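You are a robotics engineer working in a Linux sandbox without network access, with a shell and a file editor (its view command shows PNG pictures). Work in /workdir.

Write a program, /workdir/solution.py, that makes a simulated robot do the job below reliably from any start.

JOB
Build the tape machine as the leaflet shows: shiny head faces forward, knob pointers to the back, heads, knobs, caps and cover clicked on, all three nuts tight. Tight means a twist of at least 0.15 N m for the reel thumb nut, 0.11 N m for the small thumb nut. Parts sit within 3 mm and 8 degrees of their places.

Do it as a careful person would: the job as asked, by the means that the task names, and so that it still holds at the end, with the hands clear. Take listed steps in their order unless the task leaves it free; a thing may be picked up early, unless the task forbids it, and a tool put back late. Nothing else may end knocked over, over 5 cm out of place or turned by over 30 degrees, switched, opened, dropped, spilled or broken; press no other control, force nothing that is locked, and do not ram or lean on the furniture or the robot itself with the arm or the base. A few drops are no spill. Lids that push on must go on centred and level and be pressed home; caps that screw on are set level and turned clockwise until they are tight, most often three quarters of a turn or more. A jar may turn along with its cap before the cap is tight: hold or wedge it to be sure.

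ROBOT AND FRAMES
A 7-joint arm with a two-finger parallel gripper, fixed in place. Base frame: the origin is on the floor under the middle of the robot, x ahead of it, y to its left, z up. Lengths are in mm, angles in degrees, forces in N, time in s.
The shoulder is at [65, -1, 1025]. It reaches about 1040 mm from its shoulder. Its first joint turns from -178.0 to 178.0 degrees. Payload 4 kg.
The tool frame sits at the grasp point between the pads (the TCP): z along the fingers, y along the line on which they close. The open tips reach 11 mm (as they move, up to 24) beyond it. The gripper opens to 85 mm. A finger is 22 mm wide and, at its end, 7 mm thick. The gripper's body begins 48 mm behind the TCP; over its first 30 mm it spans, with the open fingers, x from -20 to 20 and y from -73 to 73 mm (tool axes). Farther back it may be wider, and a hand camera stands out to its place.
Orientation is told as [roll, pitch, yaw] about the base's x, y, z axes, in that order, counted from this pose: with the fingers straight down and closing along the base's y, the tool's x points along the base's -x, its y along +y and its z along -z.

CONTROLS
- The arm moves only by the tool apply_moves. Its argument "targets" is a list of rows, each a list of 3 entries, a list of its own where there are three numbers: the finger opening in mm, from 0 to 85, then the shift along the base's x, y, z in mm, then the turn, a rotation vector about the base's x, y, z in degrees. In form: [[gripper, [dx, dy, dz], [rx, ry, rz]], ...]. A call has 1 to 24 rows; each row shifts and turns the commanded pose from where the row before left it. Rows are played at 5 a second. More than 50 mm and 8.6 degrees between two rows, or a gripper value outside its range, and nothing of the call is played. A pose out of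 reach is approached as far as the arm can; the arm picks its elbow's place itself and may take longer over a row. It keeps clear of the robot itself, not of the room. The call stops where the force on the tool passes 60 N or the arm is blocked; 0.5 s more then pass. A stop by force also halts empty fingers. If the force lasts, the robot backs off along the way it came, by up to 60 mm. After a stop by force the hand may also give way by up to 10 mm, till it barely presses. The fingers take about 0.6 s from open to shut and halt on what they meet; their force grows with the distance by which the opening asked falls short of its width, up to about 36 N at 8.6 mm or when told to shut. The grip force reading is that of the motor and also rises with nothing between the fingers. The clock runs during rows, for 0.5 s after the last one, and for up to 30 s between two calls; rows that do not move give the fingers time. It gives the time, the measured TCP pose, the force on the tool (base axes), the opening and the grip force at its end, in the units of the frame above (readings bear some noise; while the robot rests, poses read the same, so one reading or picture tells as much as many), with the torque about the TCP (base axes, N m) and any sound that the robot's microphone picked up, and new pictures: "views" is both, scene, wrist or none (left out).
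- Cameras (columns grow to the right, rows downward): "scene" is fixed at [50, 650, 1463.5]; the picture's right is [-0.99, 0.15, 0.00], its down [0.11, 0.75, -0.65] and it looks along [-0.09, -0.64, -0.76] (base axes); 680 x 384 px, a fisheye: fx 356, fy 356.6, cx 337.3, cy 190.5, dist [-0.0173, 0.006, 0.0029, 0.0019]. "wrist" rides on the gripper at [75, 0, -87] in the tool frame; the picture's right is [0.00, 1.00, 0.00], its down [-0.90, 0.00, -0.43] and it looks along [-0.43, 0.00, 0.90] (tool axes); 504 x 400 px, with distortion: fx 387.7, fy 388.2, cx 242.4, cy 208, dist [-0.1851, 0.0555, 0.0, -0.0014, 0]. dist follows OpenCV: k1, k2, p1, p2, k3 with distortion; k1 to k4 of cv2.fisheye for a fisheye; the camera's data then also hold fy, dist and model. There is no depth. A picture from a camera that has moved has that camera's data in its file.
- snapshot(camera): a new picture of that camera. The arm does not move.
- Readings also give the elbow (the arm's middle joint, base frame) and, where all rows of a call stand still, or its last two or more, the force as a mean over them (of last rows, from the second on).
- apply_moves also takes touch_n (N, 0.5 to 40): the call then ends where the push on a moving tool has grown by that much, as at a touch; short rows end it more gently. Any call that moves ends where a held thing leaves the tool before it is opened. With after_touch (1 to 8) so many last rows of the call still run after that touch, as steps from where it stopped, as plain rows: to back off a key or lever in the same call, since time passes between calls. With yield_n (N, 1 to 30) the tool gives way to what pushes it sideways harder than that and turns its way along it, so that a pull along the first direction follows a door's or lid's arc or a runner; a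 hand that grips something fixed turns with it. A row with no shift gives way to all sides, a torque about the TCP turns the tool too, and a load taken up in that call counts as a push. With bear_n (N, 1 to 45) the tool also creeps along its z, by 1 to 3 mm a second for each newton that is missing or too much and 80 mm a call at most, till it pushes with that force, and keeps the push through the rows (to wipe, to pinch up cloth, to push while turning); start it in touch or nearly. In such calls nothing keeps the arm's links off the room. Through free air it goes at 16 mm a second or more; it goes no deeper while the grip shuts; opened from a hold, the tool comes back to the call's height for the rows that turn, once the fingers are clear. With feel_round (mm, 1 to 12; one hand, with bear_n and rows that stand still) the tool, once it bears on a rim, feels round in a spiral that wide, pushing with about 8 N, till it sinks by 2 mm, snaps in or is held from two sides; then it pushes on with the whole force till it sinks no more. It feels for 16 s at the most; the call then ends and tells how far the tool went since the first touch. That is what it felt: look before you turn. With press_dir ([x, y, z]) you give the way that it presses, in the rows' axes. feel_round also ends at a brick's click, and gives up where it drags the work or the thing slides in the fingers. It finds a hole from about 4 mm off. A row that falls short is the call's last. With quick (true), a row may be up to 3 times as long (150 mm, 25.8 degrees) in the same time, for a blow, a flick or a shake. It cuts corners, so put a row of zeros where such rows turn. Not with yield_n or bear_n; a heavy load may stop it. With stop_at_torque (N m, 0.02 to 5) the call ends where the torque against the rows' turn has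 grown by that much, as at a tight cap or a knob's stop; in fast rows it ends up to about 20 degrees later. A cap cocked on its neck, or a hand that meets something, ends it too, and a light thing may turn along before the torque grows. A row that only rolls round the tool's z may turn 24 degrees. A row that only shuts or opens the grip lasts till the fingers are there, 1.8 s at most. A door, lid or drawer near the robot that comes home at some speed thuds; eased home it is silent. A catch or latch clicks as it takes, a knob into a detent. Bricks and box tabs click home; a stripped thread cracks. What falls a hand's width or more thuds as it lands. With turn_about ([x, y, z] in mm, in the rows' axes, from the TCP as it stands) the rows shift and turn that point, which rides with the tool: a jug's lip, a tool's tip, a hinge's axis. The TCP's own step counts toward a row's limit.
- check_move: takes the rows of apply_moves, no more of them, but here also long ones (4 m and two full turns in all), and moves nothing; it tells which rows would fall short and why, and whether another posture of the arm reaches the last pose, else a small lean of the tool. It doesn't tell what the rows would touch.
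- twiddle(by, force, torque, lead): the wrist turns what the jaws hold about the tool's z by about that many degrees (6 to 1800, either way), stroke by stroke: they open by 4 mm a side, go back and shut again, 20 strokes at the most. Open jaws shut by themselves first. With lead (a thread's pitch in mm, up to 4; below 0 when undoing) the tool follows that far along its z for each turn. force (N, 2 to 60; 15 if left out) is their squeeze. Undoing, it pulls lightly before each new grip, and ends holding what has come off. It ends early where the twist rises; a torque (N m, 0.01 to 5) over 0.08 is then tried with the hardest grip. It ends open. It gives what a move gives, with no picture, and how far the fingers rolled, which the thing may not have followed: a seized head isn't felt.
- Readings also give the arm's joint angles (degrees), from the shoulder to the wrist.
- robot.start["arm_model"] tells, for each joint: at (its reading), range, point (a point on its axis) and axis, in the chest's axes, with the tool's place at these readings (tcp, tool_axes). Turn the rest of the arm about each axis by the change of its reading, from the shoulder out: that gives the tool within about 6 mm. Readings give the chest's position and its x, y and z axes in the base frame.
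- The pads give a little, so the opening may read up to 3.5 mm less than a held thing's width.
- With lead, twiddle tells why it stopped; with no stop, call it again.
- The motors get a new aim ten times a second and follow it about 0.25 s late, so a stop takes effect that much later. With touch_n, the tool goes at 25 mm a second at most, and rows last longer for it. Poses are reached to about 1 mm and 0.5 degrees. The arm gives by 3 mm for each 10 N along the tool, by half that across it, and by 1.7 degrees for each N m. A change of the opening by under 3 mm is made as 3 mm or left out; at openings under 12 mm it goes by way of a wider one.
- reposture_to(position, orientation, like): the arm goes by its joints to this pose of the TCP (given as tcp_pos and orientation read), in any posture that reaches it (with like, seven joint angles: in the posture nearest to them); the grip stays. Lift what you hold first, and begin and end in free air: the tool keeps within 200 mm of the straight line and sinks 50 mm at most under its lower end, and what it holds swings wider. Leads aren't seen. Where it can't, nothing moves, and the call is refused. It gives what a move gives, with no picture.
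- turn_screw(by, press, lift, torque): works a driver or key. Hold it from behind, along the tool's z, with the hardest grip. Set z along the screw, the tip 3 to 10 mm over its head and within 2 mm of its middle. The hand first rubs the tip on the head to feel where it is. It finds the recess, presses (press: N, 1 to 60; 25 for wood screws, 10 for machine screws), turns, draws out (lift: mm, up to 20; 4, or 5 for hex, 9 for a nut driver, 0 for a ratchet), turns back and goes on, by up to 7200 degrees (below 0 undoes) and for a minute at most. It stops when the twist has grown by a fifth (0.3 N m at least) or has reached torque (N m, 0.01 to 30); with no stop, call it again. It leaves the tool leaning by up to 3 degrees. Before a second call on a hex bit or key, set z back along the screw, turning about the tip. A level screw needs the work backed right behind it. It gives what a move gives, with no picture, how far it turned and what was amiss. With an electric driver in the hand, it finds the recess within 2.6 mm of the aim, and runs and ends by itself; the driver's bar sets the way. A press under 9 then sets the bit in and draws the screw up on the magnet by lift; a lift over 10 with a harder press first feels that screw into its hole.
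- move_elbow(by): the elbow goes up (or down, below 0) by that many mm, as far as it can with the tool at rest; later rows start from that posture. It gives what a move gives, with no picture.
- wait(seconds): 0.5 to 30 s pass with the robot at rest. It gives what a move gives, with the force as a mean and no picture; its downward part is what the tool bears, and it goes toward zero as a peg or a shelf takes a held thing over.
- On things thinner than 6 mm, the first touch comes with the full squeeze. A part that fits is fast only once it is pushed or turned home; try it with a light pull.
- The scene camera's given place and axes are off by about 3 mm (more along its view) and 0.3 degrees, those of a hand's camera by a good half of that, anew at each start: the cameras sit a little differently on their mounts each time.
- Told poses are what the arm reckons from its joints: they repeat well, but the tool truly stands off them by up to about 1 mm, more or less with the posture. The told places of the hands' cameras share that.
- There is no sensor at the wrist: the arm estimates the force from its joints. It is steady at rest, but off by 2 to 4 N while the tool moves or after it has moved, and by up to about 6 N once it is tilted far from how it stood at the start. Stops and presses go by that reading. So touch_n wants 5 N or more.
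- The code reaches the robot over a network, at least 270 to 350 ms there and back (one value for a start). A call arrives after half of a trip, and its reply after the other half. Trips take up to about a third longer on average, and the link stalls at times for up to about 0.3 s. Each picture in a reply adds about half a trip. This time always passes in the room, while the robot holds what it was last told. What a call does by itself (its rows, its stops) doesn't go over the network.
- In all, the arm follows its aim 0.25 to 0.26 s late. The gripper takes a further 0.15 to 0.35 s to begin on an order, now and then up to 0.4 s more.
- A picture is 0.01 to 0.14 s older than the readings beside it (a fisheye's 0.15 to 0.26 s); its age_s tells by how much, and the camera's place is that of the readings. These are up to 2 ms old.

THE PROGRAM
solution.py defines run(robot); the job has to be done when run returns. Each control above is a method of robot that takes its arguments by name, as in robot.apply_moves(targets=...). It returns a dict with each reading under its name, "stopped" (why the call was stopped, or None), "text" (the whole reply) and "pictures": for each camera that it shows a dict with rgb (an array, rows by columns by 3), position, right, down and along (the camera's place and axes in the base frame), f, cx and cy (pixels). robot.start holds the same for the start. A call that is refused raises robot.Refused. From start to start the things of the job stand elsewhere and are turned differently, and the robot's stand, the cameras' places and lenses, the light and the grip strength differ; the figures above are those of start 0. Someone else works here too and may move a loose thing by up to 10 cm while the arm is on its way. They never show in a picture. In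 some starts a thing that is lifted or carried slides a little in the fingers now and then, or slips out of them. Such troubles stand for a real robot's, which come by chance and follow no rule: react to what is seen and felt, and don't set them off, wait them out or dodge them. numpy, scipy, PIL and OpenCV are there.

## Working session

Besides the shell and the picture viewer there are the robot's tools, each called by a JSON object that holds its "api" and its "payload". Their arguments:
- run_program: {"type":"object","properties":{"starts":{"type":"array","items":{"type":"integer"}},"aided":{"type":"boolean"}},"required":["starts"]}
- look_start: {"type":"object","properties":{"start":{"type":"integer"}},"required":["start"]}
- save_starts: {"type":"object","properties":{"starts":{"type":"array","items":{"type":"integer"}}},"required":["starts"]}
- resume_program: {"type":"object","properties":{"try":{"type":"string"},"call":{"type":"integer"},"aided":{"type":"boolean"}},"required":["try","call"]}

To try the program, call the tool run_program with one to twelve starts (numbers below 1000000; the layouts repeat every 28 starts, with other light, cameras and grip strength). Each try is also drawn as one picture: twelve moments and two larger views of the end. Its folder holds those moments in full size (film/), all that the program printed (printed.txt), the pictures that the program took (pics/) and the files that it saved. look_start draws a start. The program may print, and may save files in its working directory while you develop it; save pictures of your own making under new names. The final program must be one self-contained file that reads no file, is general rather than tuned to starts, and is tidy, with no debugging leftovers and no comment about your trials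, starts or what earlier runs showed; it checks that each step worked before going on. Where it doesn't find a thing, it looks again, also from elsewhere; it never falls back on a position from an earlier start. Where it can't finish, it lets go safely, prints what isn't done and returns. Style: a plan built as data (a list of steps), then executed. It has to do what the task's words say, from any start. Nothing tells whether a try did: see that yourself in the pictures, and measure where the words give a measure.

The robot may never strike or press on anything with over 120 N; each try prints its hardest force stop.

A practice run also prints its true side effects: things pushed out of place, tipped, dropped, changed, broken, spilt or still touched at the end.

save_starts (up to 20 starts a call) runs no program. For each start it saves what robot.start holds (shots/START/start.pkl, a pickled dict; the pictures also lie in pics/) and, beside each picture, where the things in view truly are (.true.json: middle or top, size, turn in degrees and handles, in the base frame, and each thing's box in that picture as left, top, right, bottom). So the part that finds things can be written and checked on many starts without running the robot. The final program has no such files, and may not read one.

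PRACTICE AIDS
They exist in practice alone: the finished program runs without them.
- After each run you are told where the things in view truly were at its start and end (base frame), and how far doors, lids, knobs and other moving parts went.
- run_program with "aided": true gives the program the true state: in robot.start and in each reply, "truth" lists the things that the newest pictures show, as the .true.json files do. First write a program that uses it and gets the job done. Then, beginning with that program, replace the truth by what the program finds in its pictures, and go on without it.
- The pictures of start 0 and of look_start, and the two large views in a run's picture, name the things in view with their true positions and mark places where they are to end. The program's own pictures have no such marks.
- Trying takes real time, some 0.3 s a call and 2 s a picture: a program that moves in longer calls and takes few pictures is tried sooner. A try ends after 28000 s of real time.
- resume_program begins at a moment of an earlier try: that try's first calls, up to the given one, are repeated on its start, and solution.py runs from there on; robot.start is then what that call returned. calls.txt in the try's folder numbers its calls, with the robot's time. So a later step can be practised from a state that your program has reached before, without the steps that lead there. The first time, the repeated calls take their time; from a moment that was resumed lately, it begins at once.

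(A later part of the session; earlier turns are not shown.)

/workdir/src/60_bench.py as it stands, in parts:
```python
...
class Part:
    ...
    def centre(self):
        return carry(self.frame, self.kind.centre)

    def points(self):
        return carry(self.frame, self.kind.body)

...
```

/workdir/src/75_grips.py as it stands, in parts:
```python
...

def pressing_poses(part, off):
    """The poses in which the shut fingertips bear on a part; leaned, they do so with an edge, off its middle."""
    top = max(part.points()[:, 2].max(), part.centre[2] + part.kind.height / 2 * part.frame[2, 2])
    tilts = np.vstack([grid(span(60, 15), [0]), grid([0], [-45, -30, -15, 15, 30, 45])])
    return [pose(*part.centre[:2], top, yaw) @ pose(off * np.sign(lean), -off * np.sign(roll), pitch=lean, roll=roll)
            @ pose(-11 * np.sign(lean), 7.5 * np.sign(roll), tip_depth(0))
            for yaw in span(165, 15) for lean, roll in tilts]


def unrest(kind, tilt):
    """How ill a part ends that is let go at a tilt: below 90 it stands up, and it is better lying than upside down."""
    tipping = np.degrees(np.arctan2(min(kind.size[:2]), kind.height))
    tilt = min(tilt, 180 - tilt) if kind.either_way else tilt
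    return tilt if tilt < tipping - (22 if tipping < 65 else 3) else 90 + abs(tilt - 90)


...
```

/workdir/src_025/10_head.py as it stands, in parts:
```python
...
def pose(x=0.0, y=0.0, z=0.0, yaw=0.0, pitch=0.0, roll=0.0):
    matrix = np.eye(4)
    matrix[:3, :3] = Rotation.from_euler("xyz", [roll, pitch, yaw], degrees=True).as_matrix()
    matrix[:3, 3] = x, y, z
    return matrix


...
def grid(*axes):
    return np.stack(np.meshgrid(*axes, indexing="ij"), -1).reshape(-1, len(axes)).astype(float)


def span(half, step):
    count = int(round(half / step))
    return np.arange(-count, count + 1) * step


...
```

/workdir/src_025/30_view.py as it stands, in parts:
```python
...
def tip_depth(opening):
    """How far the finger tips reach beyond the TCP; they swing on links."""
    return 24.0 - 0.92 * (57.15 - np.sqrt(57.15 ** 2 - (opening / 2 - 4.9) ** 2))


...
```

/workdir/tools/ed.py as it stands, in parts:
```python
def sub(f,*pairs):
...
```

```bash
cd /workdir && cat src/50_arm* src/60_bench*
```

```text
# ---------------------------------------------------------------- the arm

SHOULDER = np.array([60.0, 0.0, 1025.0])
UPPER_ARM, FOREARM = 420.0, 314.0
PLAY = 8.0                            # how much wider than a part the fingers open
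NEAREST, FARTHEST = 262.0, 716.0      # how far the wrist may be from the shoulder
WRIST, CAMERA = (0.0, 0.0, 309.5), (-75.0, 0.0, 87.0)          # in the hand's frame, like these boxes:
BODY_BOXES = np.array([[(-38, -66, 62), (38, 66, 145)],        # gripper
                       [(-102, -26, 74), (-20, 26, 125)],      # hand camera
                       [(-85, -48, 135), (47, 48, 200)],       # flange
                       [(-47, -47, 200), (47, 47, 350)]], float)


class Trouble(Exception):
    """Something did not go as it should."""
    weight = 1     # how much patience it uses up


class Missing(Trouble):
    """A whole search has turned up nothing."""
    weight = 3


def bearing(point):
    return np.degrees(np.arctan2(point[1] - SHOULDER[1], point[0] - SHOULDER[0]))


def distance_out(point):
    return length(point[:2] - SHOULDER[:2])


def around(radius, angle, z):
    return np.array([*(SHOULDER[:2] + radius * np.array([np.cos(np.radians(angle)), np.sin(np.radians(angle))])), z])


def stretch(hand):
    return length(carry(hand, WRIST) - SHOULDER)


def reachable(hand):
    return NEAREST <= stretch(hand) <= FARTHEST


def twist_of(hand):
    """The hand's turn against the arm; the last joint has its stops at 0 and 360."""
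    return (yaw_of(hand) - bearing(place_of(hand))) % 360


def wrist_allows(hand):
    """Whether the last three joints keep well within their ranges at a pose in reach, with the elbow up."""
    wrist, distance = carry(hand, WRIST), stretch(hand)
    slope = (np.arccos((wrist[2] - SHOULDER[2]) / distance)
             + np.arccos((FOREARM ** 2 + distance ** 2 - UPPER_ARM ** 2) / (2 * FOREARM * distance)))
    joints = inverse(pose(yaw=bearing(wrist), pitch=np.degrees(slope))) @ hand @ pose(roll=180)
    roll, turn = np.degrees(np.arctan2([joints[1, 2], joints[2, 1]], [joints[0, 2], -joints[2, 0]]))
    return abs(roll) < 100 and 8 < tilt_of(joints) < 113 and abs(turn) < 160


def eased(hand):
    """A pose in free air, leaned outward or inward as far as the arm needs to reach it."""
    outward = pose(*place_of(hand), bearing(place_of(hand)))
    way = -1 if stretch(hand) > FARTHEST else 1
    for lean in np.arange(0, 50, 0.5):
        leaned = outward @ pose(pitch=way * lean) @ inverse(outward) @ hand
        if reachable(leaned):
            break
    return leaned


def aimed(target, distance, twist, pitch):
    """The hand's pose, twisted and pitched so, from which its camera has a point in the middle of its picture."""
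    yaw = bearing(target) + twist
    sight = carry(pose(yaw=yaw, pitch=pitch), CAMERA + distance * np.array([0.43, 0, -0.903]))
    return eased(pose(*(target - sight), yaw, pitch))


def upright(frame):
    return pose(*place_of(frame), yaw_of(frame))


def backed(hand, distance):
    """A pose drawn back as nearly upward as it can be with the pads sliding along what lies between them."""
    way = (0, 0, 1) - hand[2, 1] * hand[:3, 1]
    return pose(*distance * way / length(way)) @ hand


class Arm:
    def __init__(self, robot):
        self.robot = robot
        self.reply = robot.start
        self.opening = min(85.0, self.width)
        self.lens = np.zeros(10)
        self.offsets = []        # how far the hand stood off its told place in each picture, going by the camera's
        self.clicked = False     # whether a catch has been heard to take since the last part was lifted
        self.load = None         # the part in the fingers, with its pose in the hand's frame
        self.left_at = None      # where a part left the fingers, till it has been seen again

    @property
    def told(self):
        return pose(*self.reply["tcp_pos"], *self.reply["orientation"][::-1])

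    @property
    def hand(self):
        return pose(*np.mean(self.offsets or [(0, 0)], 0)) @ self.told

    @property
    def width(self):
        return self.reply["gripper_width"]

    @property
    def carried(self):
        return self.hand @ self.load.frame

    def unload(self):
        self.left_at, self.load = place_of(self.carried), None

    def call(self, control, **arguments):
        before = self.width
        try:
            self.reply = getattr(self.robot, control)(**arguments)
        except self.robot.Refused as refusal:
            raise Trouble(f"the robot refused to move: {refusal}") from refusal
        heard = str(self.reply.get("heard"))
        if "snap" in heard or "pop" in heard:
            self.clicked = heard.rfind("snap") > heard.rfind("pop")
        if self.load and (self.width < before - 4 or "left the tool" in str(self.reply["stopped"])):
            self.unload()
            self.set_fingers(before + PLAY)
            raise Trouble("the part slipped out of the fingers")

    def rows(self, poses, step):
        rows, last = [], self.hand
        for target in poses:
            shift, turn = place_of(target) - place_of(last), turn_between(last, target)
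            count = int(max(length(shift) / step, length(turn) / 8.4)) + 1
            rows += [[float(self.opening), (shift / count).tolist(), (turn / count).tolist()]] * count
            last = target
        return rows

    def still(self, count):
        return [[float(self.opening), [0, 0, 0], [0, 0, 0]]] * count

    def move(self, *poses, step=48.0, rest=0, look=False, **options):
        """Goes straight through some poses; a stop ends the move."""
        rows = self.rows(poses, step) + self.still(rest + 2 * look)
        for first in range(0, len(rows), 24):
            views = "wrist" if look and first + 24 >= len(rows) else "none"
            self.call("apply_moves", targets=rows[first:first + 24], views=views, **options)
            if self.reply["stopped"]:
                break

    def touch_down(self, goal, step=2.0):
        """Goes slowly down towards a pose till the hand or its load touches something."""
        self.move(goal, step=step, touch_n=6)

    def view(self):
        if "wrist" not in (self.reply.get("pictures") or {}):
            self.reply = {**self.reply, "pictures": self.robot.snapshot(camera="wrist")["pictures"]}
        picture = self.reply["pictures"]["wrist"]
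        self.offsets.append((picture["position"] - carry(self.told, CAMERA))[:2])
        return View(picture, self.lens, self.hand, self.width)

    def set_fingers(self, opening, look=False):
        self.opening = float(np.clip(opening, 0, 85))
        self.call("apply_moves", targets=self.still(3), views="wrist" if look else "none")

    def bear(self, force, rows=4, **options):
        self.call("apply_moves", targets=self.still(rows), bear_n=force, **options)

    def push(self, force):
        """Bears straight down: the arm gives outward under a load, and a slant inward makes up for that."""
        point = place_of(self.hand)
        way = pose(yaw=bearing(point))[:3, :3] @ (-np.clip(distance_out(point) / 1500, 0.2, 0.36), 0, -1)
        self.bear(force, 6, press_dir=(way / length(way)).tolist())

    def settle(self, target, tolerance):
        for _ in range(3):
            if length(place_of(self.hand) - place_of(target)) < tolerance:
                break
            self.move(target, rest=1)

    def contorted(self):
        return abs(wrap(self.reply["joint angles"][0] - bearing(carry(self.hand, WRIST)))) > 50

    def unfold(self, height):
        """Brings the arm into its plain posture, the elbow up, in free air."""
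        x, y, z = place_of(self.hand)
        self.move(eased(pose(x, y, max(height, z), yaw_of(self.hand))))
        angle = np.clip(bearing((x, y)), -80, 80)
        self.call("reposture_to", position=around(400, angle, height).tolist(),
                  orientation=[0, 0, wrap(angle + 180)], like=[angle, 15, 0, 80, 0, 85, 0])

    def route(self, goal, height, inner=None):
        """The poses on a way to a goal: up to a height, round the arm's foot, and down."""
        def polar(hand, twist_near):
            roll, pitch, yaw = Rotation.from_matrix(hand[:3, :3]).as_euler("xyz", degrees=True)
            point = place_of(hand)
            twist = twist_near + wrap(yaw - bearing(point) - twist_near)
            return distance_out(point), bearing(point), point[2], twist, pitch, roll

        stations = np.repeat([polar(self.hand, self.reply["joint angles"][6] + 180), polar(goal, 180)], 3, axis=0)
        stations[1:-1, 2] = np.maximum(stations[1:-1, 2], height)
        for middle in stations[2:4]:
            middle[0] = min(middle[0], inner or np.inf)
            middle[4:] *= length(middle[4:]) < 35
        poses = []
        for a, b in zip(stations, stations[1:]):
            shift = b - a
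            far = length([shift[0], shift[2], np.radians(shift[1]) * max(a[0], b[0])])
            count = int(np.ceil(max(far / 46, length([shift[1] + shift[3], shift[4], shift[5]]) / 8) - 1e-3))
            for radius, angle, z, twist, pitch, roll in np.linspace(a, b, count + 1)[1:]:
                poses.append(eased(pose(*around(radius, angle, z), angle + twist, pitch, roll)))
        return poses[:-1] + [goal]


# ---------------------------------------------------------------- what stands on the bench

LEAFLET_HALF, LEAFLET_DEPTH, LEAFLET_HEIGHT = 212.0, 193.0, 266.0
LEAFLET_LEAN = 135.0     # how far its top lies behind its foot, which is its frame's x axis
LEAFLET_FACE, LEAFLET_PROP = (
    np.array([(x, foot + (LEAFLET_LEAN - foot) * share, LEAFLET_HEIGHT * share)
              for x, share in grid(span(LEAFLET_HALF, 13.25), np.linspace(0, 1, 22))]) for foot in (0, LEAFLET_DEPTH))
LEAFLET_LOOK = Look(0, 5.0, (CREAM, patch(205, 0, 5, y=6)), patch(210, 5, 10, y=-15),
                    [(CREAM, grid([-203, -198, 198, 203], [5, 10])), (BARE, grid([-225, -220, 220, 225], [0, 10]))])

CHASSIS_TOP = rectangle(-162, 162, -112, 112, 2, step=5.0)[:, :3]
CHASSIS_POINTS = np.vstack(
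    [CHASSIS_TOP - (0, 0, depth) for depth in (0, 17, 34, 52)]
    + [circle(radius, z, x=x, y=y, count=6)[:, :3] for x, y, radius, height in POSTS
       for z in np.arange(height, 0, -10)])
BENCH_PLACES = grid(span(800, 10), span(800, 10), [BENCH_Z]).reshape(161, 161, 3)


def is_near(view, frame):
    """Whether a view is from close enough to tell like parts apart."""
    return length(view.eye - place_of(frame)) < 330


@dataclass(eq=False)
class Part:
    kind: Kind
    frame: np.ndarray
    score: float = 1.0
    close: bool = False      # whether it has been seen from close by
    certain: bool = False    # whether it has been told from its twin

    @property
    def centre(self):
        return carry(self.frame, self.kind.centre)

    def points(self):
        return carry(self.frame, self.kind.body)

    def covers(self, point, margin=0.0):
        local = np.abs(carry(inverse(self.frame), point)[:2])
        if self.kind.flats:
            return (local < np.array(self.kind.size[:2]) / 2 + margin).all()
        return length(local) < self.kind.radius + margin

    def contains(self, point):
        kind, (x, y, z) = self.kind, carry(inverse(self.frame), point)
        in_hub = kind.hub and np.hypot(x, y) < kind.hub[0] / 2
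        return self.covers(point) and 0 < z < (kind.height if in_hub else kind.look.height)

    def overlaps(self, other):
        return any(a.covers(place_of(b.frame), 0.3 * b.kind.size[1]) for a, b in ((self, other), (other, self)))

    def verify(self, view):
        """Whether a view from close by shows the part about where it should be; if so, its pose is put right."""
        kind = self.kind
        frame, edges = sharpen(view, kind, self.frame)
        plain = edges > 0.55 and gap(frame, self.frame) < 2      # then a sheen may hide its colour
        if not (plain or edges > 0.3 and resemblance(view, kind.look, frame, apart=False) > 0.1):
            return False
        self.frame, self.close = frame, True
        self.score = np.sqrt(resemblance(view, kind.look, frame)) * edges ** 2
        return True


def distinct(parts):
    kept = []
    for part in sorted(parts, key=lambda each: (each.certain, each.score * (1 + each.close)), reverse=True):
        if not any(part.overlaps(other) for other in kept):
            kept.append(part)
    return kept


def find_deck(views):
    """The deck's pose if the views show it, or None."""
    for frame, _ in scan(views, DECK_LOOK, DECK_Z, (380, 0), 600, np.arange(0, 360, 4.0), least=0.12)[:1]:
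        view = max(views, key=lambda each: each.shows(carry(frame, DECK_OUTLINE[:, :3])).sum())
        frame, _ = view.search(DECK_OUTLINE, frame, 12, 1.5, span(4, 0.7))
        frame = refine([view], DECK_OUTLINE, frame, (3, 3, 0, 1))
        if view.score(DECK_OUTLINE, frame) > 0.33:
            return frame
    return None


@dataclass
class Bench:
    deck: np.ndarray = None
    leaflet: np.ndarray = None
    bare: np.ndarray = None      # for each of BENCH_PLACES, whether the top was seen there
    loose: list = field(default_factory=list)
    built: list = field(default_factory=list)
    snags: list = field(default_factory=list)    # where the fingertips were in the grips that failed in this step

    def seat(self, step):
        return self.deck @ pose(*step.seat)

    def mounted(self):
        return [Part(step.kind, self.seat(step)) for step in self.built]

    def over_deck(self, points):
        return (np.abs((points - place_of(self.deck)) @ self.deck[:3, :2]) < (162, 112)).all(-1)

    def floor(self, points):
        return np.where(self.over_deck(points), DECK_Z, BENCH_Z)

    def hides(self, point, eye):
        """Whether the chassis stands between a point and a camera."""
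        share = (DECK_Z + 5 - point[2]) / (eye[2] - point[2])
        return share > 0 and self.over_deck(point + share * (eye - point))

    def top_in(self, view):
        """The view less the machine and the leaflet."""
        bodies = [carry(self.deck, grid(span(162, 9), span(112, 8), [2]))] + [part.points() for part in self.mounted()]
        return view.without(bodies + ([] if self.leaflet is None else [carry(self.leaflet, LEAFLET_FACE)]))

    def map_out(self, views):
        """Finds the leaflet and the bare top in the views of a survey."""
        self.leaflet = None
        tops = [self.top_in(view) for view in views]
        found = scan(tops, LEAFLET_LOOK, BENCH_Z, self.deck[:2, 3], 650, np.arange(0, 360, 2.0), least=0.45)
        self.leaflet = found[0][0] if found else None
        self.bare = np.uint8(paint_maps([self.top_in(view) for view in views], [BARE], BENCH_PLACES)[0] > 0.5)

    def weed(self, view):
        """Strikes off the loose parts that a view from close by does not show in their places."""
        top = self.top_in(view)
        self.loose = [part for part in self.loose
                      if not (is_near(view, part.frame) and top.shows(part.points()).all()) or part.verify(top)]

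    def observe(self, view):
        """Brings the list of loose parts up to what a view shows."""
        self.weed(view)
        top, kinds = self.top_in(view), dict.fromkeys(step.kind for step in PLAN if step not in self.built)
        found = [Part(kind, frame, score, is_near(view, frame))
                 for kind in kinds for frame, score in spot(top, kind) if not self.over_deck(place_of(frame))]
        self.loose = distinct(self.loose + found)

    def candidates(self, kind):
        """The loose parts that may be of a kind, the likeliest first."""
        parts = [part for part in self.loose
                 if part.kind is kind or (part.kind is TWINS.get(kind) and not part.certain)]
        return sorted(parts, key=lambda part: (part.kind is kind, part.certain, part.score), reverse=True)

    def suspects(self, views, kind, last, reach):
        """Where views show a kind's colours within reach of its last place, the likeliest place first."""
        tops, lift = [self.top_in(view) for view in views], min(kind.height, kind.size[1]) / 2 + 2
        found = [(place, score) for place, score in blotches(tops, kind, BENCH_Z + lift, last, reach)
                 if not self.over_deck(place) and self.bears(place[None])]
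        found += [(place, score) for rise in (0, 12, 24, 36)
                  for place, score in blotches(views, kind, DECK_Z + lift + rise, last, reach) if self.over_deck(place)]
        peaks = []
        for place, score in sorted(found, key=lambda each: -each[1]):
            if all(length(place[:2] - other[:2]) > 6 + kind.radius for other, _ in peaks):
                peaks.append((place, score))
        return [place for place, _ in sorted(peaks, key=lambda each: -each[1] / (120 + length(each[0] - last)))]

    def surface(self, things):
        """For each of BENCH_PLACES, whether it is bare or under a thing of less than some width."""
        return cv2.morphologyEx(self.bare, cv2.MORPH_CLOSE, np.ones((things // 10, things // 10)))

    def bears(self, points, things=130):
        """Whether there is bench under all of some points."""
        return sample(self.surface(things), (points[:, 1::-1] - BENCH_PLACES[0, 0, :2]) / 10).all()

    def free_spots(self, radius):
        """Places on the bare top, within easy reach, where nothing lies within a radius."""
        cells = int(radius / 10) + 1
        reach = cv2.getStructuringElement(cv2.MORPH_ELLIPSE, (2 * cells + 1,) * 2)
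        places = BENCH_PLACES[cv2.erode(self.surface(30), reach) > 0]
        out = length(places[:, :2] - SHOULDER[:2])
        places = places[(out > 340) & (out < 660) & (places[:, 0] > SHOULDER[0]) & ~self.over_deck(places)]
        return places[KDTree(Room(self).points[:, :2]).query(places[:, :2])[0] > radius]


def corners_of(boxes):
    return np.where(grid(*[(0, 1)] * 3)[:, None], boxes[:, 1], boxes[:, 0]).reshape(-1, 3)


class Room:
    """What the hand has to keep clear of: all that stands on the bench, but for one part."""

    def __init__(self, bench, but=None):
        self.floor = bench.floor
        clouds = [part.points() for part in bench.loose + bench.mounted() if part is not but]
        if bench.leaflet is not None:
            clouds += [carry(bench.leaflet, LEAFLET_FACE), carry(bench.leaflet, LEAFLET_PROP)]
        self.points = np.vstack(clouds + bench.snags + [carry(bench.deck, CHASSIS_POINTS)])

    def headroom(self, hand, boxes):
        """How high some boxes in the hand's frame are over the bench or the deck."""
        corners = carry(hand, corners_of(boxes))
        return (corners[:, 2] - self.floor(corners)).min()

    def clearance(self, hand, opening, load=None):
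        """The least distance of the hand and its load from anything; below 0 where they collide."""
        boxes = [BODY_BOXES, finger_boxes(opening)]
        if load:
            boxes.append([(load.points().min(0), load.points().max(0))])
        boxes = np.vstack(boxes)
        headroom = min(30.0, self.headroom(hand, BODY_BOXES) - 8)
        points = carry(inverse(hand), self.points[length(self.points[:, :2] - hand[:2, 3]) < 380])
        points = points[(np.abs(points[:, :2]) < 130).all(1) & (points[:, 2] > -75)]
        if not len(points):
            return headroom
        beyond = np.maximum(boxes[:, None, 0] - points, points - boxes[:, None, 1])
        distances = length(np.maximum(beyond, 0)) + np.minimum(beyond.max(-1), 0)
        return min(headroom, (distances.min(1) - 4.0 * (np.arange(len(boxes)) < len(BODY_BOXES))).min())

    def unease(self, hand, opening):
        """How ill it suits the arm to come down into a pose; infinite if it cannot."""
        twist, lean = abs(twist_of(hand) - 180), tilt_of(hand)
        if not (twist <= 160 and reachable(hand) and reachable(raised(hand, 60))
                and (lean < 20 or wrist_allows(hand)) and self.headroom(hand, finger_boxes(opening)) > 0.5):
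            return np.inf
        room = 10.0
        for distance, width in ((0, opening), (12, opening), (30, opening), (60, opening), (0, max(0, opening - PLAY))):
            room = min(room, self.clearance(backed(hand, distance), width))
            if room < 1.5:
                return np.inf
        return max(0, twist - 60) / 25 + lean / 8 - room
```

```bash
cd /workdir && grep -n -A14 "^def tip_depth\|^def finger_boxes" src/*.py | head -60; cat tools/mc.py; cat dev/e12.py; cat mk.sh
```

```text
src/30_view.py:3:def tip_depth(opening):
src/30_view.py-4-    """How far the finger tips reach beyond the TCP; they swing on links."""
src/30_view.py-5-    return 24.0 - 0.92 * (57.15 - np.sqrt(57.15 ** 2 - (opening / 2 - 4.9) ** 2))
src/30_view.py-6-
src/30_view.py-7-
src/30_view.py:8:def finger_boxes(opening):
src/30_view.py-9-    """Both fingers as boxes in the hand's frame, each a pair of opposite corners."""
src/30_view.py-10-    y, z = opening / 2, -tip_depth(opening)
src/30_view.py-11-    left = np.array([[(-11, y, z), (11, y + 7.5, z + 14)],
src/30_view.py-12-                     [(-11, y, z + 14), (11, y + 15, z + 38)],
src/30_view.py-13-                     [(-19, y, z + 38), (19, y + 34, z + 56)],
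src/30_view.py-14-                     [(-20, y, z + 56), (20, min(y + 50, 73), z + 80)]])
src/30_view.py-15-    return np.sort(np.vstack([left, left * (1, -1, 1)]), axis=1)
src/30_view.py-16-
src/30_view.py-17-
src/30_view.py-18-def sample(image, pixels):
src/30_view.py-19-    """The image's values at any array of pixel places; zero outside of it."""
src/30_view.py-20-    flat = pixels.reshape(-1, 2).astype(np.float32)
src/30_view.py-21-    rows = np.resize(flat, (-(-len(flat) // 1024), 1024, 2))
src/30_view.py-22-    values = cv2.remap(image, rows, None, cv2.INTER_LINEAR)
exec(open('/workdir/tools/ld.py').read())
import time,collections
K={s.kind.name:s.kind for s in PLAN}
rng=np.random.default_rng(int(sys.argv[1])); N=int(sys.argv[2])
runs=sorted(glob.glob('/workdir/runs/024*/state.pkl'))
class R: start=load_n('024_start504029',2)[0][3]
res=collections.Counter(); T=collections.defaultdict(list)
for it in range(N):
    S=pickle.load(open(runs[rng.integers(len(runs))],'rb')); i=rng.integers(18); step=PLAN[i]; k=step.kind
    b=Builder(R); b.note=lambda *a:None
    need=[s.kind for s in PLAN[i+1:]]; loose=[]
    for n,f,s in S['loose']:
        if K[n] in need: need.remove(K[n]); loose.append(Part(K[n],f,s))
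    b.bench=B=Bench(S['deck'],S['leaflet'],S['bare'],loose); B.built=PLAN[:i]
    room=Room(B); tree=KDTree(room.points)
    where=rng.choice(['wall','deck','part']) if loose else 'wall'
    for tr in range(3000):
        tilt=rng.choice([0,90,180]) if k.radius<20 else 0
        rot=pose(yaw=rng.uniform(0,360))@pose(roll=tilt)@pose(yaw=90*rng.integers(4))
        if where=='part':
            q=loose[rng.integers(len(loose))]; c=q.centre+np.r_[rng.uniform(-1,1,2)*(q.kind.radius+k.radius+10),0]
        else: c=carry(B.deck,np.r_[rng.uniform(-1,1,2)*(172+k.radius,122+k.radius),0])
        if bool(B.over_deck(c))!=(where=='deck'): continue
        f=pose(*c[:2],0)@rot@pose(*-k.centre); p=Part(k,f); p.frame=raised(f,B.floor(c)-p.points()[:,2].min())
        P=p.points()
        if where!='deck' and (B.over_deck(P).any() or not B.bears(P)): continue
        if where=='deck' and not B.over_deck(P).all(): continue
        if any(o.covers(x) for o in loose+B.mounted() for x in [p.centre]) or any(p.covers(x) and tilt!=90 for x in carry(B.deck,np.array(POSTS)[:,:3]*(1,1,0))): continue
        d=tree.query(P)[0].min()
        if 1.5<d<5 and KDTree(room.points[:,:2]).query(p.centre[:2])[0]>min(k.size[:2])/2-1: break
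    else: continue
    t=time.time(); g,_=b.choose_grip(p,step); r='grip'
    if not g:
        try: b.choose_drag(p); r='drag'
        except Trouble: r='none'; print('none',k.name,where,tilt,carry(inverse(B.deck),p.centre).round(),round(distance_out(p.centre)))
    res[where,r]+=1; T[r].append(time.time()-t)
print(sorted(res.items())); print({k:(round(np.mean(v),1),round(max(v),1)) for k,v in T.items()})

# ---- dev runner: start numbers >= 500000 drop parts on purpose
real_run=run
def run(robot):
    st=int(os.getcwd().split('start')[-1].split('_')[0]); rb=Rec(robot); rng=np.random.default_rng(st); me=[]
    def note(s,*a):
        if not me: me.append(s)
        if isinstance(a[0],Step):
            s.dropped=False
            if not s.bench.built: save_state(s,rb)
            pickle.dump((s.arm.lens,s.tone,s.bench,PLAN.index(a[0])),open(f'bench{rb.n}.pkl','wb')) if False else None
        if a[0]=='TROUBLE' and str(a[1])!='DROPPED' and 'not stand on' not in str(a[1]): print(len(s.bench.built),rb.n,str(a[1])[4:44],end='; ')
        if a[0]=='examined':
            k=PLAN[len(s.bench.built)].kind; c=[t for t in s.arm.reply.get('truth') or [] if t['name']==k.name]
            if c: t=min(c,key=lambda t:length(np.array(t['centre'])-a[1])); a=(*a,'TRUE',(np.array(t['centre'])-a[1]).round(1),t.get('tilt'))
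        rb.note(*[round(float(x),2) if isinstance(x,(float,np.floating)) else x for x in a])
    Builder.note=note
    if st>=500000:
        bring=Builder.bring
        def dropping(s,step):
            if s.dropped or rng.random()>(DROP if st<600000 else .3): return bring(s,step)
            s.dropped=True; A=s.arm; move=A.move
            if st>=600000:
                k=step.kind; D=s.bench.deck
                for _ in range(200):
                    side=rng.integers(4); r=min(k.size[:2])/2+rng.uniform(1.5,5); u=rng.uniform(-.9,.9)
                    c=[(162+r,112*u),(-162-r,112*u),(162*u,112+r),(162*u,-112-r)][side]
                    yaw=yaw_of(D)+(0 if side<2 else 90)+180*rng.integers(2)
                    h=pose(yaw=yaw,pitch=rng.choice([0,0,35,-35])*(k.radius<20)); p=carry(D,(*c,18))
                    h=pose(*(p-carry(h,A.load.centre)))@h
                    if Room(s.bench).unease(h,A.width+12)<0 and all(length(o.centre[:2]-p[:2])>o.kind.radius+k.radius+3 for o in s.bench.loose): break
                else: return bring(s,step)
                s.go(raised(h,40)); A.move(h,rest=2); A.unload(); A.set_fingers(A.width+12); raise Trouble('DROPPED')
            def cut(*poses,**kw):
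                del A.move
                rows=A.rows(poses,48.); k=int(rng.uniform(0.2,1)*len(rows)); w=min(85.,A.width+12)
                spin=rng.normal(0,3.,3)*(1,1,0)*(rng.random()<.6)
                rows=rows[:k]+[[w,r[1],np.clip(np.array(r[2])*.5+spin,-4.9,4.9).tolist()] for r in (rows+A.still(2))[k:k+2]]
                for f in range(0,len(rows),24): A.call('apply_moves',targets=rows[f:f+24],views='none')
                A.opening=w; A.unload(); raise Trouble('DROPPED')
            A.move=cut
            try: return bring(s,step)
            finally: A.__dict__.pop('move',None)
        Builder.bring=dropping
    real_run(rb)
    if me: me[0].arm.move(me[0].arm.hand,look=True)
    print('cpu',round(time.process_time()),'calls',rb.n)
DROP=.45
#!/bin/bash
# ./mk.sh [dev files...] : src + dev files -> solution.py ; without dev files the notes are stripped (final)
cd /workdir
if [ $# -eq 0 ]; then cat src/*.py | grep -v '\.note(' > solution.py; else cat src/*.py "$@" > solution.py; fi
python3 -m py_compile solution.py
python3 /workdir/tools/chk.py | grep -v 'self note'
```

```bash
cd /workdir && cat src/30_view* src/40_fallen*
```

```text
# ---------------------------------------------------------------- pictures

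def tip_depth(opening):
    """How far the finger tips reach beyond the TCP; they swing on links."""
    return 24.0 - 0.92 * (57.15 - np.sqrt(57.15 ** 2 - (opening / 2 - 4.9) ** 2))


def finger_boxes(opening):
    """Both fingers as boxes in the hand's frame, each a pair of opposite corners."""
    y, z = opening / 2, -tip_depth(opening)
    left = np.array([[(-11, y, z), (11, y + 7.5, z + 14)],
                     [(-11, y, z + 14), (11, y + 15, z + 38)],
                     [(-19, y, z + 38), (19, y + 34, z + 56)],
                     [(-20, y, z + 56), (20, min(y + 50, 73), z + 80)]])
    return np.sort(np.vstack([left, left * (1, -1, 1)]), axis=1)


def sample(image, pixels):
    """The image's values at any array of pixel places; zero outside of it."""
    flat = pixels.reshape(-1, 2).astype(np.float32)
    rows = np.resize(flat, (-(-len(flat) // 1024), 1024, 2))
    values = cv2.remap(image, rows, None, cv2.INTER_LINEAR)
    return values.reshape(rows.size // 2, -1)[:len(flat)].reshape(pixels.shape[:-1] + image.shape[2:])


def tones(rgb):
    logs = np.log(rgb + 4)
    return np.stack([logs[..., 0] - logs[..., 1], logs[..., 2] - logs[..., 1], logs.mean(-1)], -1)


def likeness(tone, paint):
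    plain, sheen, spread = np.float32(paint)
    offset, way = (tone - plain) / spread, (sheen - plain) / spread
    offset -= np.clip(offset @ way / (way @ way), 0, 1)[..., None] * way
    return 1 / (1 + 0.25 * (offset * offset).sum(-1) ** 2)


def bench_tone(views):
    """The tone of the bench's top in today's light: the greenest of the common tones."""
    seen = np.vstack([tones(view.rgb)[view.clear > 0] for view in views])[::53]
    tried = seen[::len(seen) // 400]
    counts = KDTree(seen[:, :2]).query_ball_point(tried[:, :2], 0.04, return_length=True)
    tone = min(tried[counts > 0.25 * counts.max()], key=lambda each: 2 * each[0] + each[1])
    for reach in (0.08, 0.08, 0.06, 0.06):
        tone = np.median(seen[length(seen[:, :2] - tone[:2]) < reach], 0)
    return tone


class View:
    """A picture of the hand camera.

    `lens` is shared by all views and corrects the camera's told data: its place (3),
    its axes (3), its focal length, its centre (2) and its distortion.
    """

    def __init__(self, picture, lens, hand, opening):
        self.told, self.lens, self.hand = picture, lens, hand
        u, _, v = np.linalg.svd([self.told[axis] for axis in ("right", "down", "along")])
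        self.axes = u @ v
        self.rgb = cv2.GaussianBlur(np.asarray(self.told["rgb"], np.float32), (0, 0), 0.7)
        self.tone = None
        self.clear = np.zeros(self.rgb.shape[:2], np.float32)
        self.clear[4:-4, 4:-4] = 1
        fingers = [grid(*np.linspace(low - 1, high + 1, 4).T) for low, high in finger_boxes(opening)]
        self.clear = self.without(carry(hand, points) for points in fingers).clear

    def without(self, bodies):
        """The view less what lies behind some convex bodies, each given by its points."""
        view = copy(self)
        view.clear = self.clear.copy()
        for points in bodies:
            pixels = self.project(points)
            pixels = pixels[pixels[:, 0] > -999]
            if len(pixels) > 2:
                cv2.fillConvexPoly(view.clear, cv2.convexHull(pixels.round().astype(np.int32)), 0)
        return view

    def balance(self, bench):
        """Takes the light's colour and its shadows out of the picture's tones."""
        tone = tones(self.rgb) - np.float32(bench)
        weight = ((length(tone[..., :2]) < 0.1) * self.clear)[..., None]
        ground = np.zeros(3, np.float32)
        for blur in (61, 15):
            ground = ((cv2.blur(cv2.blur(tone * weight, (blur, blur)), (blur, blur)) + 0.02 * ground)
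                      / (cv2.blur(cv2.blur(weight, (blur, blur)), (blur, blur))[..., None] + 0.02))
        self.tone = tone - ground * np.float32([0.5, 0.5, 1])
        return self

    def footprint(self, level):
        """The middle of what the picture shows at a level, and about how far that reaches."""
        distance = (self.eye[2] - level) / max(-self.axes[2, 2], 0.5)
        return (self.eye + distance * self.axes[2])[:2], 0.95 * distance

    @property
    def eye(self):
        return self.told["position"] + self.lens[:3] @ self.axes

    def project(self, points, lens=None):
        lens, told = self.lens if lens is None else lens, self.told
        axes = cv2.Rodrigues(np.radians(lens[3:6]))[0] @ self.axes
        local = (points - (told["position"] + lens[:3] @ self.axes)) @ axes.T
        depth = np.maximum(local[..., 2], 1e-3)
        x, y = local[..., 0] / depth, local[..., 1] / depth
        r2 = x * x + y * y
        k1, k2, p1, p2, k3 = told["dist"]
        bend = 1 + r2 * (k1 + lens[9] / 100 + r2 * (k2 + r2 * k3))
        zoom = 1 + lens[6] / 100
        pixels = np.stack([
            (x * bend + 2 * p1 * x * y + p2 * (r2 + 2 * x * x)) * told["f"] * zoom + told["cx"] + lens[7],
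            (y * bend + 2 * p2 * x * y + p1 * (r2 + 2 * y * y)) * told["fy"] * zoom + told["cy"] + lens[8]], -1)
        pixels[r2 > 2.5] = -1000
        return pixels

    def shows(self, points):
        return sample(self.clear, self.project(points)) > 0.99

    def trace(self, outline, frame, lens=None):
        """The outline's pixels and its outward normals in the picture."""
        pixels = self.project(carry(frame, outline[:, :3]), lens)
        along = self.project(carry(frame, outline[:, :3] + 0.1 * np.cross((0, 0, 1), outline[:, 3:6])), lens) - pixels
        normals = np.c_[-along[:, 1], along[:, 0]]
        return pixels, normals / (length(normals)[:, None] + 1e-9)

    def edges(self, outline, frame, reach, lens=None):
        """The edges within `reach` pixels of an outline: which points have one, where, and its normal."""
        pixels, normals = self.trace(outline, frame, lens)
        offsets = span(reach + 0.5, 0.1)
        across = pixels[:, None] + offsets[:, None] * normals[:, None]
        fall = -10 * gaussian_filter1d(sample(self.rgb, across), 5, axis=1, order=1, mode="nearest")
        strength = contrast(fall, outline[:, None, 6:])
        best = strength.argmax(1)
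        found = ((strength.max(1) > 4) & (np.abs(offsets[best]) < reach)
                 & (sample(self.clear, across).min(1) > 0.99))
        return found, across[np.arange(len(best)), best][found], normals[found]

    def strength(self, pixels, across, tints):
        """How clear an edge (0 to 1) runs through each of some pixels, square to a step across it."""
        along = across[:, ::-1] * (1, -1)
        inside, outside = sample(self.rgb, pixels - across), sample(self.rgb, pixels + across)
        clutter = length(sample(self.rgb, pixels - along) - sample(self.rgb, pixels + along))
        strength = np.maximum(contrast(inside - outside, tints) - clutter, 0)
        return strength / (strength + 6 + 0.04 * length(inside + outside))

    def match(self, outline, frame, shifts, blur=1.0):
        """For each level shift of an outline, how well edges lie along it (0 to 1)."""
        _, normals = self.trace(outline, frame)
        pixels = self.project(carry(frame, outline[:, :3]) + np.c_[shifts, np.zeros(len(shifts))][:, None])
        shown = sample(self.clear, pixels) > 0.99
        strength = self.strength(pixels, normals * blur, outline[:, 6:])
        return (strength * shown).sum(1) / np.maximum(shown.sum(1), 0.6 * len(outline))

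    def best_match(self, outline, frame, shifts, turns, blur=1.0):
        """The best match of an outline among some shifts and turns of a pose, and its score."""
        scores = np.array([self.match(outline, frame @ pose(yaw=turn), shifts, blur) for turn in turns])
        turn, shift = np.unravel_index(scores.argmax(), scores.shape)
        return pose(*shifts[shift]) @ frame @ pose(yaw=turns[turn]), scores.max()

    def search(self, outline, frame, reach, step, turns):
        blur = max(1.0, 0.7 * step * self.told["f"] / length(self.eye - place_of(frame)))
        return self.best_match(outline, frame, grid(span(reach, step), span(reach, step)), turns, blur)

    def score(self, outline, frame):
        return self.match(outline, frame, np.zeros((1, 2)))[0]


def contrast(difference, tint):
    return np.where(tint.any(-1), (difference * tint).sum(-1), length(difference))


def misfit(view, points, edges, lens=None):
    """How far points lie off their edges, with stray edges counting little."""
    found, pixels, normals = edges
    error = ((view.project(points[found], lens) - pixels) * normals).sum(1) / 0.4
    return np.sign(error) * np.sqrt(np.log1p(error * error))


def refine(views, outline, frame, spread, reaches=(3.0, 2.0, 1.5)):
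    """Draws an outline on to the edges in some views.

    `spread` tells how far each argument of pose() may be off; at zero it is held.
    """
    spread = np.array(spread, float)
    change = np.zeros(len(spread))
    for reach in reaches:
        edges = [view.edges(outline, frame @ pose(*change * spread), reach) for view in views]

        def errors(trial):
            points = carry(frame @ pose(*trial * spread), outline[:, :3])
            return np.concatenate([misfit(view, points, e) for view, e in zip(views, edges)] + [trial])

        change = least_squares(errors, change, max_nfev=15).x
    return frame @ pose(*change * spread)


def calibrate(views, deck, lens):
    """Fits the lens (in place) and the deck's pose to views of the deck from all round."""
    lens_spread = np.array([2, 2, 2, 0.2, 0.2, 0.2, 1, 1.5, 1.5, 0.5])
    arm_spread = np.array([0.2, 0.2, 0.2, 0.03, 0.03, 0.03])

    def unpack(values):
        lenses = [values[4:14] + np.r_[slack * arm_spread, np.zeros(4)] for slack in values[14:].reshape(-1, 6)]
        return deck @ pose(*values[:4]), lenses

    values = np.r_[np.zeros(4), lens, np.zeros(6 * len(views))]
    for reach in (7.0, 4.0, 2.5, 1.5):
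        frame, lenses = unpack(values)
        edges = [view.edges(DECK_OUTLINE, frame, reach, own) for view, own in zip(views, lenses)]

        def errors(trial):
            frame, lenses = unpack(trial)
            points = carry(frame, DECK_OUTLINE[:, :3])
            priors = [[(frame[2, 3] - DECK_Z) / 0.3], trial[4:14] / lens_spread, trial[14:]]
            return np.concatenate([misfit(view, points, e, own) for view, e, own in zip(views, edges, lenses)]
                                  + priors)

        values = least_squares(errors, values, max_nfev=10).x
    lens[:] = values[4:14]
    return unpack(values)[0]


def paint_maps(views, paints, places):
    """For each paint, how well any of the views shows it at some places."""
    maps = np.zeros((len(paints), *places.shape[:-1]), np.float32)
    for view in views:
        pixels = view.project(places)
        tone, shown = sample(view.tone, pixels), sample(view.clear, pixels)
        maps = np.maximum(maps, [likeness(tone, paint) * shown for paint in paints])
    return maps


def scan(views, look, level, middle, reach, turns=(0.0,), least=0.2):
    """The poses within reach of a middle where the views show a look, each with its score, best first."""
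    patches = look.patches()
    margin = int(max(length(points).max() for _, points, _ in patches) / look.step) + 1
    axis = span(reach + margin * look.step, look.step)
    places = grid(axis + middle[0], axis + middle[1], [level + look.height]).reshape(len(axis), len(axis), 3)
    maps = paint_maps(views, [paint for paint, _, _ in patches], places)
    scores = np.ones((len(turns), *maps.shape[1:]), np.float32)
    for score, turn in zip(scores, turns):
        for shown, (_, points, floor) in zip(maps, patches):
            kernel = np.zeros((2 * margin + 1,) * 2, np.float32)
            cells = np.round(points @ pose(yaw=turn)[:2, :2].T / look.step).astype(int) + margin
            np.add.at(kernel, tuple(cells.T), 1 / len(points))
            score *= floor + (1 - floor) * cv2.filter2D(shown, -1, kernel, borderType=cv2.BORDER_CONSTANT)
    best = scores.max(0)
    peaks = np.argwhere((best > least) & (best == cv2.dilate(best, np.ones((margin | 1,) * 2))))
    found = [(pose(*places[i, j, :2], level, turns[scores[:, i, j].argmax()]), best[i, j]) for i, j in peaks]
    return sorted(found, key=lambda each: -each[1])


def resemblance(view, look, frame, apart=True):
    """How well a view shows a look at a pose."""
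    score = 1.0
    for paint, points, floor in look.patches(apart):
        places = carry(frame, np.c_[points, np.full(len(points), look.height)])
        score *= floor + (1 - floor) * paint_maps([view], [paint], places).mean()
    return score


def sharpen(view, kind, frame):
    """A part's exact pose near a rough one, and how well its edges fit there."""
    if kind.symmetry == 360:
        frame, _ = view.search(kind.outline, frame, 6, 1.2, span(180, 8))
    turns = span(min(8, 150 / kind.radius), 40 / kind.radius) if kind.symmetry else (0.0,)
    frame, _ = view.search(kind.outline, frame, 4 if kind.symmetry else 6, 0.8, turns)
    frame = refine([view], kind.outline, frame, (2, 2, 0, 5 * bool(kind.symmetry)), (2.0, 1.5))
    return frame, view.score(kind.outline, frame)


def refit(views, kind, frame, reaches=(5.0, 3.0, 2.0, 1.5)):
    """Draws a part's pose on to its edges in some views from close by, and tells how well they then fit."""
    frame = refine(views, kind.edges(frame, views[-1].eye), frame, (2, 2, 0, 5 * bool(kind.symmetry)), reaches)
    return frame, np.mean([view.score(kind.edges(frame, view.eye), frame) for view in views])


def gauge(view, kind, frame):
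    """The pose of a part between the fingers, near a supposed one, and how well its edges fit there."""
    outline = kind.edges(frame, view.eye)
    shifts = grid(span(9, 0.4), span(1.2, 0.4)) @ view.hand[:2, :2].T
    frame, _ = view.best_match(outline, frame, shifts, span(24 * kind.has_pointer, 3))
    frame = refine([view], outline, frame, (1, 1, 0, 3 * bool(kind.symmetry)), (2.0, 1.5))
    return frame, view.score(outline, frame)


def which_twin(high, low, frame):
    """Tells a guide roller from the small nut in views from two heights; gives the kind and its pose."""
    (roller, as_roller), (nut, as_nut) = (refit([high, low], kind, sharpen(high, kind, frame)[0])
                                          for kind in (GUIDE_ROLLER, SMALL_NUT))
    return (GUIDE_ROLLER, roller) if as_roller > as_nut + 0.04 else (SMALL_NUT, nut)


def spot(view, kind):
    """The parts of a kind that stand on the bench in a view: each one's pose and score."""
    look, oblong = kind.look, kind.symmetry == 180
    rough = scan([view], replace(look, marks=()) if kind.symmetry else look, BENCH_Z, *view.footprint(BENCH_Z),
                 np.arange(0, 180, 5.0) if oblong else (0.0,))
    for frame, _ in rough[:kind.count + 3]:
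        frame, edges = sharpen(view, kind, frame)
        paint = resemblance(view, look, frame)
        if edges > 0.42 and paint > 0.15:
            yield frame, np.sqrt(paint) * edges ** 2


# ---------------------------------------------------------------- parts that lie any way up

QUARTER_TURNS = Rotation.create_group("O")


class Likeness:
    """Scores many poses of a part at once against one view, by its ridges and its paints."""

    def __init__(self, view, shape):
        def shown(paint):
            return (likeness(view.tone, (*paint[:2], np.multiply(paint[2], (1.25, 1.25, 2)))) - 0.5) * view.clear

        self.view, self.ridges = view, shape.ridges
        self.skin = [(shown(paint), points) for paint, points in shape.skin]
        self.details = [(shown(paint) * weight, points) for paint, points, weight in shape.details]

    def facing(self, frames, places, normals):
        """For each pose and place, the cosine between its normal and the way to the camera."""
        eyes = np.einsum("hji,hj->hi", frames[:, :3, :3], self.view.eye - frames[:, :3, 3])
        return (eyes @ normals.T - (places * normals).sum(1)) / length(eyes)[:, None]

    def pixels(self, frames, places):
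        return self.view.project(np.einsum("nij,nj->ni", frames[:, :3, :3], places) + frames[:, :3, 3])

    def of_ridges(self, frames, blur):
        view = self.view
        places, tangents, first, second, tints = np.split(self.ridges, 5, axis=1)
        a, b = self.facing(frames, places, first), self.facing(frames, places, second)
        inner = (a > 0) & (b > 0) & ((first * second).sum(1) < 0.5)
        which, row = np.nonzero(np.where(second.any(1), ((a > 0) != (b > 0)) | inner, a > 0.25))
        pixels = self.pixels(frames[which], places[row])
        along = self.pixels(frames[which], places[row] + 0.1 * tangents[row]) - pixels
        weight = np.minimum(10 * length(along) * length(view.eye - frames[which, :3, 3]) / view.told["f"], 1)
        weight *= sample(view.clear, pixels)
        strength = view.strength(pixels, along[:, ::-1] * (-blur, blur) / (length(along)[:, None] + 1e-9), tints[row])
        evidence = (strength - np.where(inner[which, row], 0.15, 0.3)) * weight
        return 2.5 * np.bincount(which, evidence, len(frames)) / (second[:, 2] != 0).sum()

    def of_paints(self, frames, patches):
        """How well some paints show, and how much of them faces the camera."""
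        total, weight = np.zeros((2, len(frames)))
        for shown, points in patches:
            cosines = self.facing(frames, points[:, :3], points[:, 3:])
            which, row = np.nonzero(cosines > 0.15)
            if len(which):
                share = cosines[which, row] / len(points)
                seen = sample(shown, self.pixels(frames[which], points[row, :3]))
                total += np.bincount(which, share * seen, len(frames))
                weight += np.bincount(which, share, len(frames))
        return total, weight

    def of(self, frames, blur):
        skin, weight = self.of_paints(frames, self.skin)
        return self.of_ridges(frames, blur) + skin / (weight + 1e-3) + 0.3 * self.of_paints(frames, self.details)[0]


def lying(views, kind, near, floor, effort=1.0):
    """The pose of a part that lies any way up near a point, on a floor or over it, and its score."""
    chance = np.random.default_rng(0)
    judges = [Likeness(view, kind.solid) for view in views]
    scale = np.mean([view.told["f"] / length(view.eye - near) for view in views])
    spread = 4 + kind.radius / 4

    def judge(turns, centres, blur):
        """The poses, their centres and their scores; resting on the floor counts for a little."""
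        frames = np.tile(np.eye(4), (len(centres), 1, 1))
        frames[:, :3, :3] = turns.as_matrix()
        lowest = floor - (frames[:, 2, :3] @ (kind.body[::3] - kind.centre).T).min(1)
        centres = np.c_[centres[:, :2], np.maximum(centres[:, 2], lowest)]
        frames[:, :3, 3] = centres - frames[:, :3, :3] @ kind.centre
        scores = np.mean([each.of(frames, max(1.0, blur * scale)) for each in judges], 0)
        return frames, centres, scores - 0.05 * np.minimum(centres[:, 2] - lowest, 3) / 3

    def climb(turns, centres, stride):
        """Lets each guess wander uphill in ever smaller steps, and drops the worst on the way."""
        for step in np.geomspace(stride, 0.2, 13):
            brood = max(16, int(800 * effort) // len(centres))
            parent = np.repeat(np.arange(len(centres)), brood)
            size = step * chance.uniform(0.2, 1, (len(parent), 1)) * (np.arange(len(parent)) % brood > 0)[:, None]
            spin = chance.normal(0, 1.3 / kind.radius, (len(parent), 3))
            spin[chance.random(len(parent)) < 0.3, :2] = 0
            turns = Rotation.from_rotvec(size * spin) * turns[parent]
            frames, centres, scores = judge(
                turns, centres[parent] + size * chance.normal(0, 0.8, (len(parent), 3)), 1.2 * step)
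            best = scores.reshape(-1, brood).argmax(1) + np.arange(0, len(parent), brood)
            best = best[np.argsort(-scores[best])][:max(3, int(0.8 * len(best)))]
            turns, centres = turns[best], centres[best]
        return scores[best[0]], frames[best[0]], turns, centres

    count = int(3000 * effort)
    askew = chance.random(count) < 0.4
    angles = np.c_[90 * chance.integers(0, 4, (count, 2)), chance.uniform(0, 360, count)]
    angles[askew, :2] += chance.normal(0, 25, (askew.sum(), 2))
    turns = Rotation.from_euler("zyz", angles, degrees=True)
    centres = near + chance.normal(0, spread, (count, 3))
    centres[~askew, 2] = floor
    _, centres, scores = judge(turns, centres, 0.8 * spread)
    best = np.argsort(-scores)[:int(60 * effort)]
    result = climb(turns[best], centres[best], 0.6 * spread)
    for _ in range(int(2 * effort)):
        turns, centres = result[2:]
        turned = Rotation.concatenate([turns[0] * QUARTER_TURNS, turns[1] * QUARTER_TURNS])
        result = max(result, climb(turned, np.repeat(centres[:2], 24, 0), 1.5), key=lambda each: each[0])
    return result[1], result[0]


def blotches(views, kind, level, middle, reach):
    """The places at a level where the views agree on a part's colours, each with its score."""
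    axis = span(reach, 3.0)
    places = grid(axis + middle[0], axis + middle[1], [level]).reshape(len(axis), len(axis), 3)
    paints = list(dict.fromkeys(paint for paint, _ in kind.solid.skin))
    colour = sum(paint_maps([view], paints, places).max(0) for view in views)
    colour = (colour / np.maximum(sum(view.shows(places) for view in views), 1)) ** 2
    score = cv2.GaussianBlur(colour, (0, 0), kind.radius / 7) - cv2.GaussianBlur(colour, (0, 0), kind.radius / 2.5)
    peaks = (score > 0.03) & (score == cv2.dilate(score, np.ones((int(kind.radius / 1.5) | 1,) * 2)))
    return list(zip(places[peaks], score[peaks]))
```

```bash
cd /workdir && cp -r src src_026 && python3 - <<'E'
exec(open('/workdir/tools/ed.py').read())
sub('75',
('def pressing_poses(part, off):','def unrest(kind, tilt):'),
'''def pressing_poses(part, off):
    """The poses in which the shut fingertips bear on a part, off its middle: flat, or leaned and with an edge."""
    top = max(part.points()[:, 2].max(), part.centre[2] + part.kind.height / 2 * part.frame[2, 2])
    tilts = np.vstack([grid(span(60, 15), [0]), grid([0], [-45, -30, -15, 15, 30, 45])])
    tips = [pose(off * np.sign(lean), -off * np.sign(roll), pitch=lean, roll=roll)
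            @ pose(-11 * np.sign(lean), 7.5 * np.sign(roll)) for lean, roll in tilts]
    tips += [pose(side * (4 + 1.2 * off), pitch=side * lean) for side, lean in grid((-1, 1), (0, 6))]
    return [pose(*part.centre[:2], top, yaw) @ tip @ pose(z=tip_depth(0)) for yaw in span(165, 15) for tip in tips]


''')
E
cat tools/ed.py; sed -n 55,75p src/75_grips.py; cat tools/ld.py | head -30
```

```text
def sub(f,*pairs):
    import glob
    p=glob.glob(f'/workdir/src/{f}*.py')[0]; s=open(p).read()
    for a,b in zip(pairs[::2],pairs[1::2]):
        if isinstance(a,tuple):
            i=s.index(a[0]); j=s.index(a[1],i+1) if a[1] else len(s); s=s[:i]+b+s[j:]
        else:
            assert s.count(a)==1,(s.count(a),a); s=s.replace(a,b)
    open(p,'w').write(s)
    return grips


def pressing_poses(part, off):
    """The poses in which the shut fingertips bear on a part, off its middle: flat, or leaned and with an edge."""
    top = max(part.points()[:, 2].max(), part.centre[2] + part.kind.height / 2 * part.frame[2, 2])
    tilts = np.vstack([grid(span(60, 15), [0]), grid([0], [-45, -30, -15, 15, 30, 45])])
    tips = [pose(off * np.sign(lean), -off * np.sign(roll), pitch=lean, roll=roll)
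            @ pose(-11 * np.sign(lean), 7.5 * np.sign(roll)) for lean, roll in tilts]
    tips += [pose(side * (4 + 1.2 * off), pitch=side * lean) for side, lean in grid((-1, 1), (0, 6))]
    return [pose(*part.centre[:2], top, yaw) @ tip @ pose(z=tip_depth(0)) for yaw in span(165, 15) for tip in tips]


def unrest(kind, tilt):
    """How ill a part ends that is let go at a tilt: below 90 it stands up, and it is better lying than upside down."""
    tipping = np.degrees(np.arctan2(min(kind.size[:2]), kind.height))
    tilt = min(tilt, 180 - tilt) if kind.either_way else tilt
    return tilt if tilt < tipping - (22 if tipping < 65 else 3) else 90 + abs(tilt - 90)


def ways_to_rest(kind, held):
import pickle,glob,sys,os
os.environ.setdefault('OMP_NUM_THREADS','1')
exec(''.join(open(f).read() for f in sorted(glob.glob('/workdir/src/*.py'))))
sys.path.insert(0,'/workdir/tools'); from mont import mont
np.set_printoptions(suppress=True,precision=2,linewidth=200)
def load(run,pics=True):
    f=open(f'/workdir/runs/{run}/replies.pkl','rb'); o=[]
    while True:
        try: n,name,kw,r=pickle.load(f)
        except Exception: return o
        if pics:
            for p in r['pictures'].values(): p['rgb']=cv2.imdecode(p['rgb'],1)
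        if 'tcp_pos' not in r: r={**o[-1][3],'pictures':r['pictures'],'truth':r.get('truth')}
        o.append((n,name,kw,r))
def crop(v,outline,frame,size=230,half=None,draw=True):
    u=v.project(carry(frame,outline[:,:3])); c=(u.max(0)+u.min(0))/2; h=half or (u.max(0)-u.min(0)).max()*.8
    s=size/2/h; M=np.array([[s,0,size/2-s*c[0]],[0,s,size/2-s*c[1]]])
    im=cv2.warpAffine(np.ascontiguousarray(v.told['rgb'][...,::-1]),M,(size,size),flags=cv2.INTER_CUBIC)
    im=(255*(im/255.)**.7).astype(np.uint8)
    if draw:
        for p in (u-c)*s+size/2: cv2.circle(im,tuple((p*16).astype(int).tolist()),12,(0,255,0),-1,cv2.LINE_AA,4)
    return im
def RV(r,lens): return View(r['pictures']['wrist'],lens,pose(*r['tcp_pos'],*r['orientation'][::-1]),r['gripper_width'])
def load_n(run,N):
    f=open(f'/workdir/runs/{run}/replies.pkl','rb'); o=[]
    for _ in range(N):
        try: n,name,kw,r=pickle.load(f)
        except Exception: break
        for p in r['pictures'].values(): p['rgb']=cv2.imdecode(p['rgb'],1)
        if 'tcp_pos' not in r: r={**o[-1][3],'pictures':r['pictures'],'truth':r.get('truth')}
```

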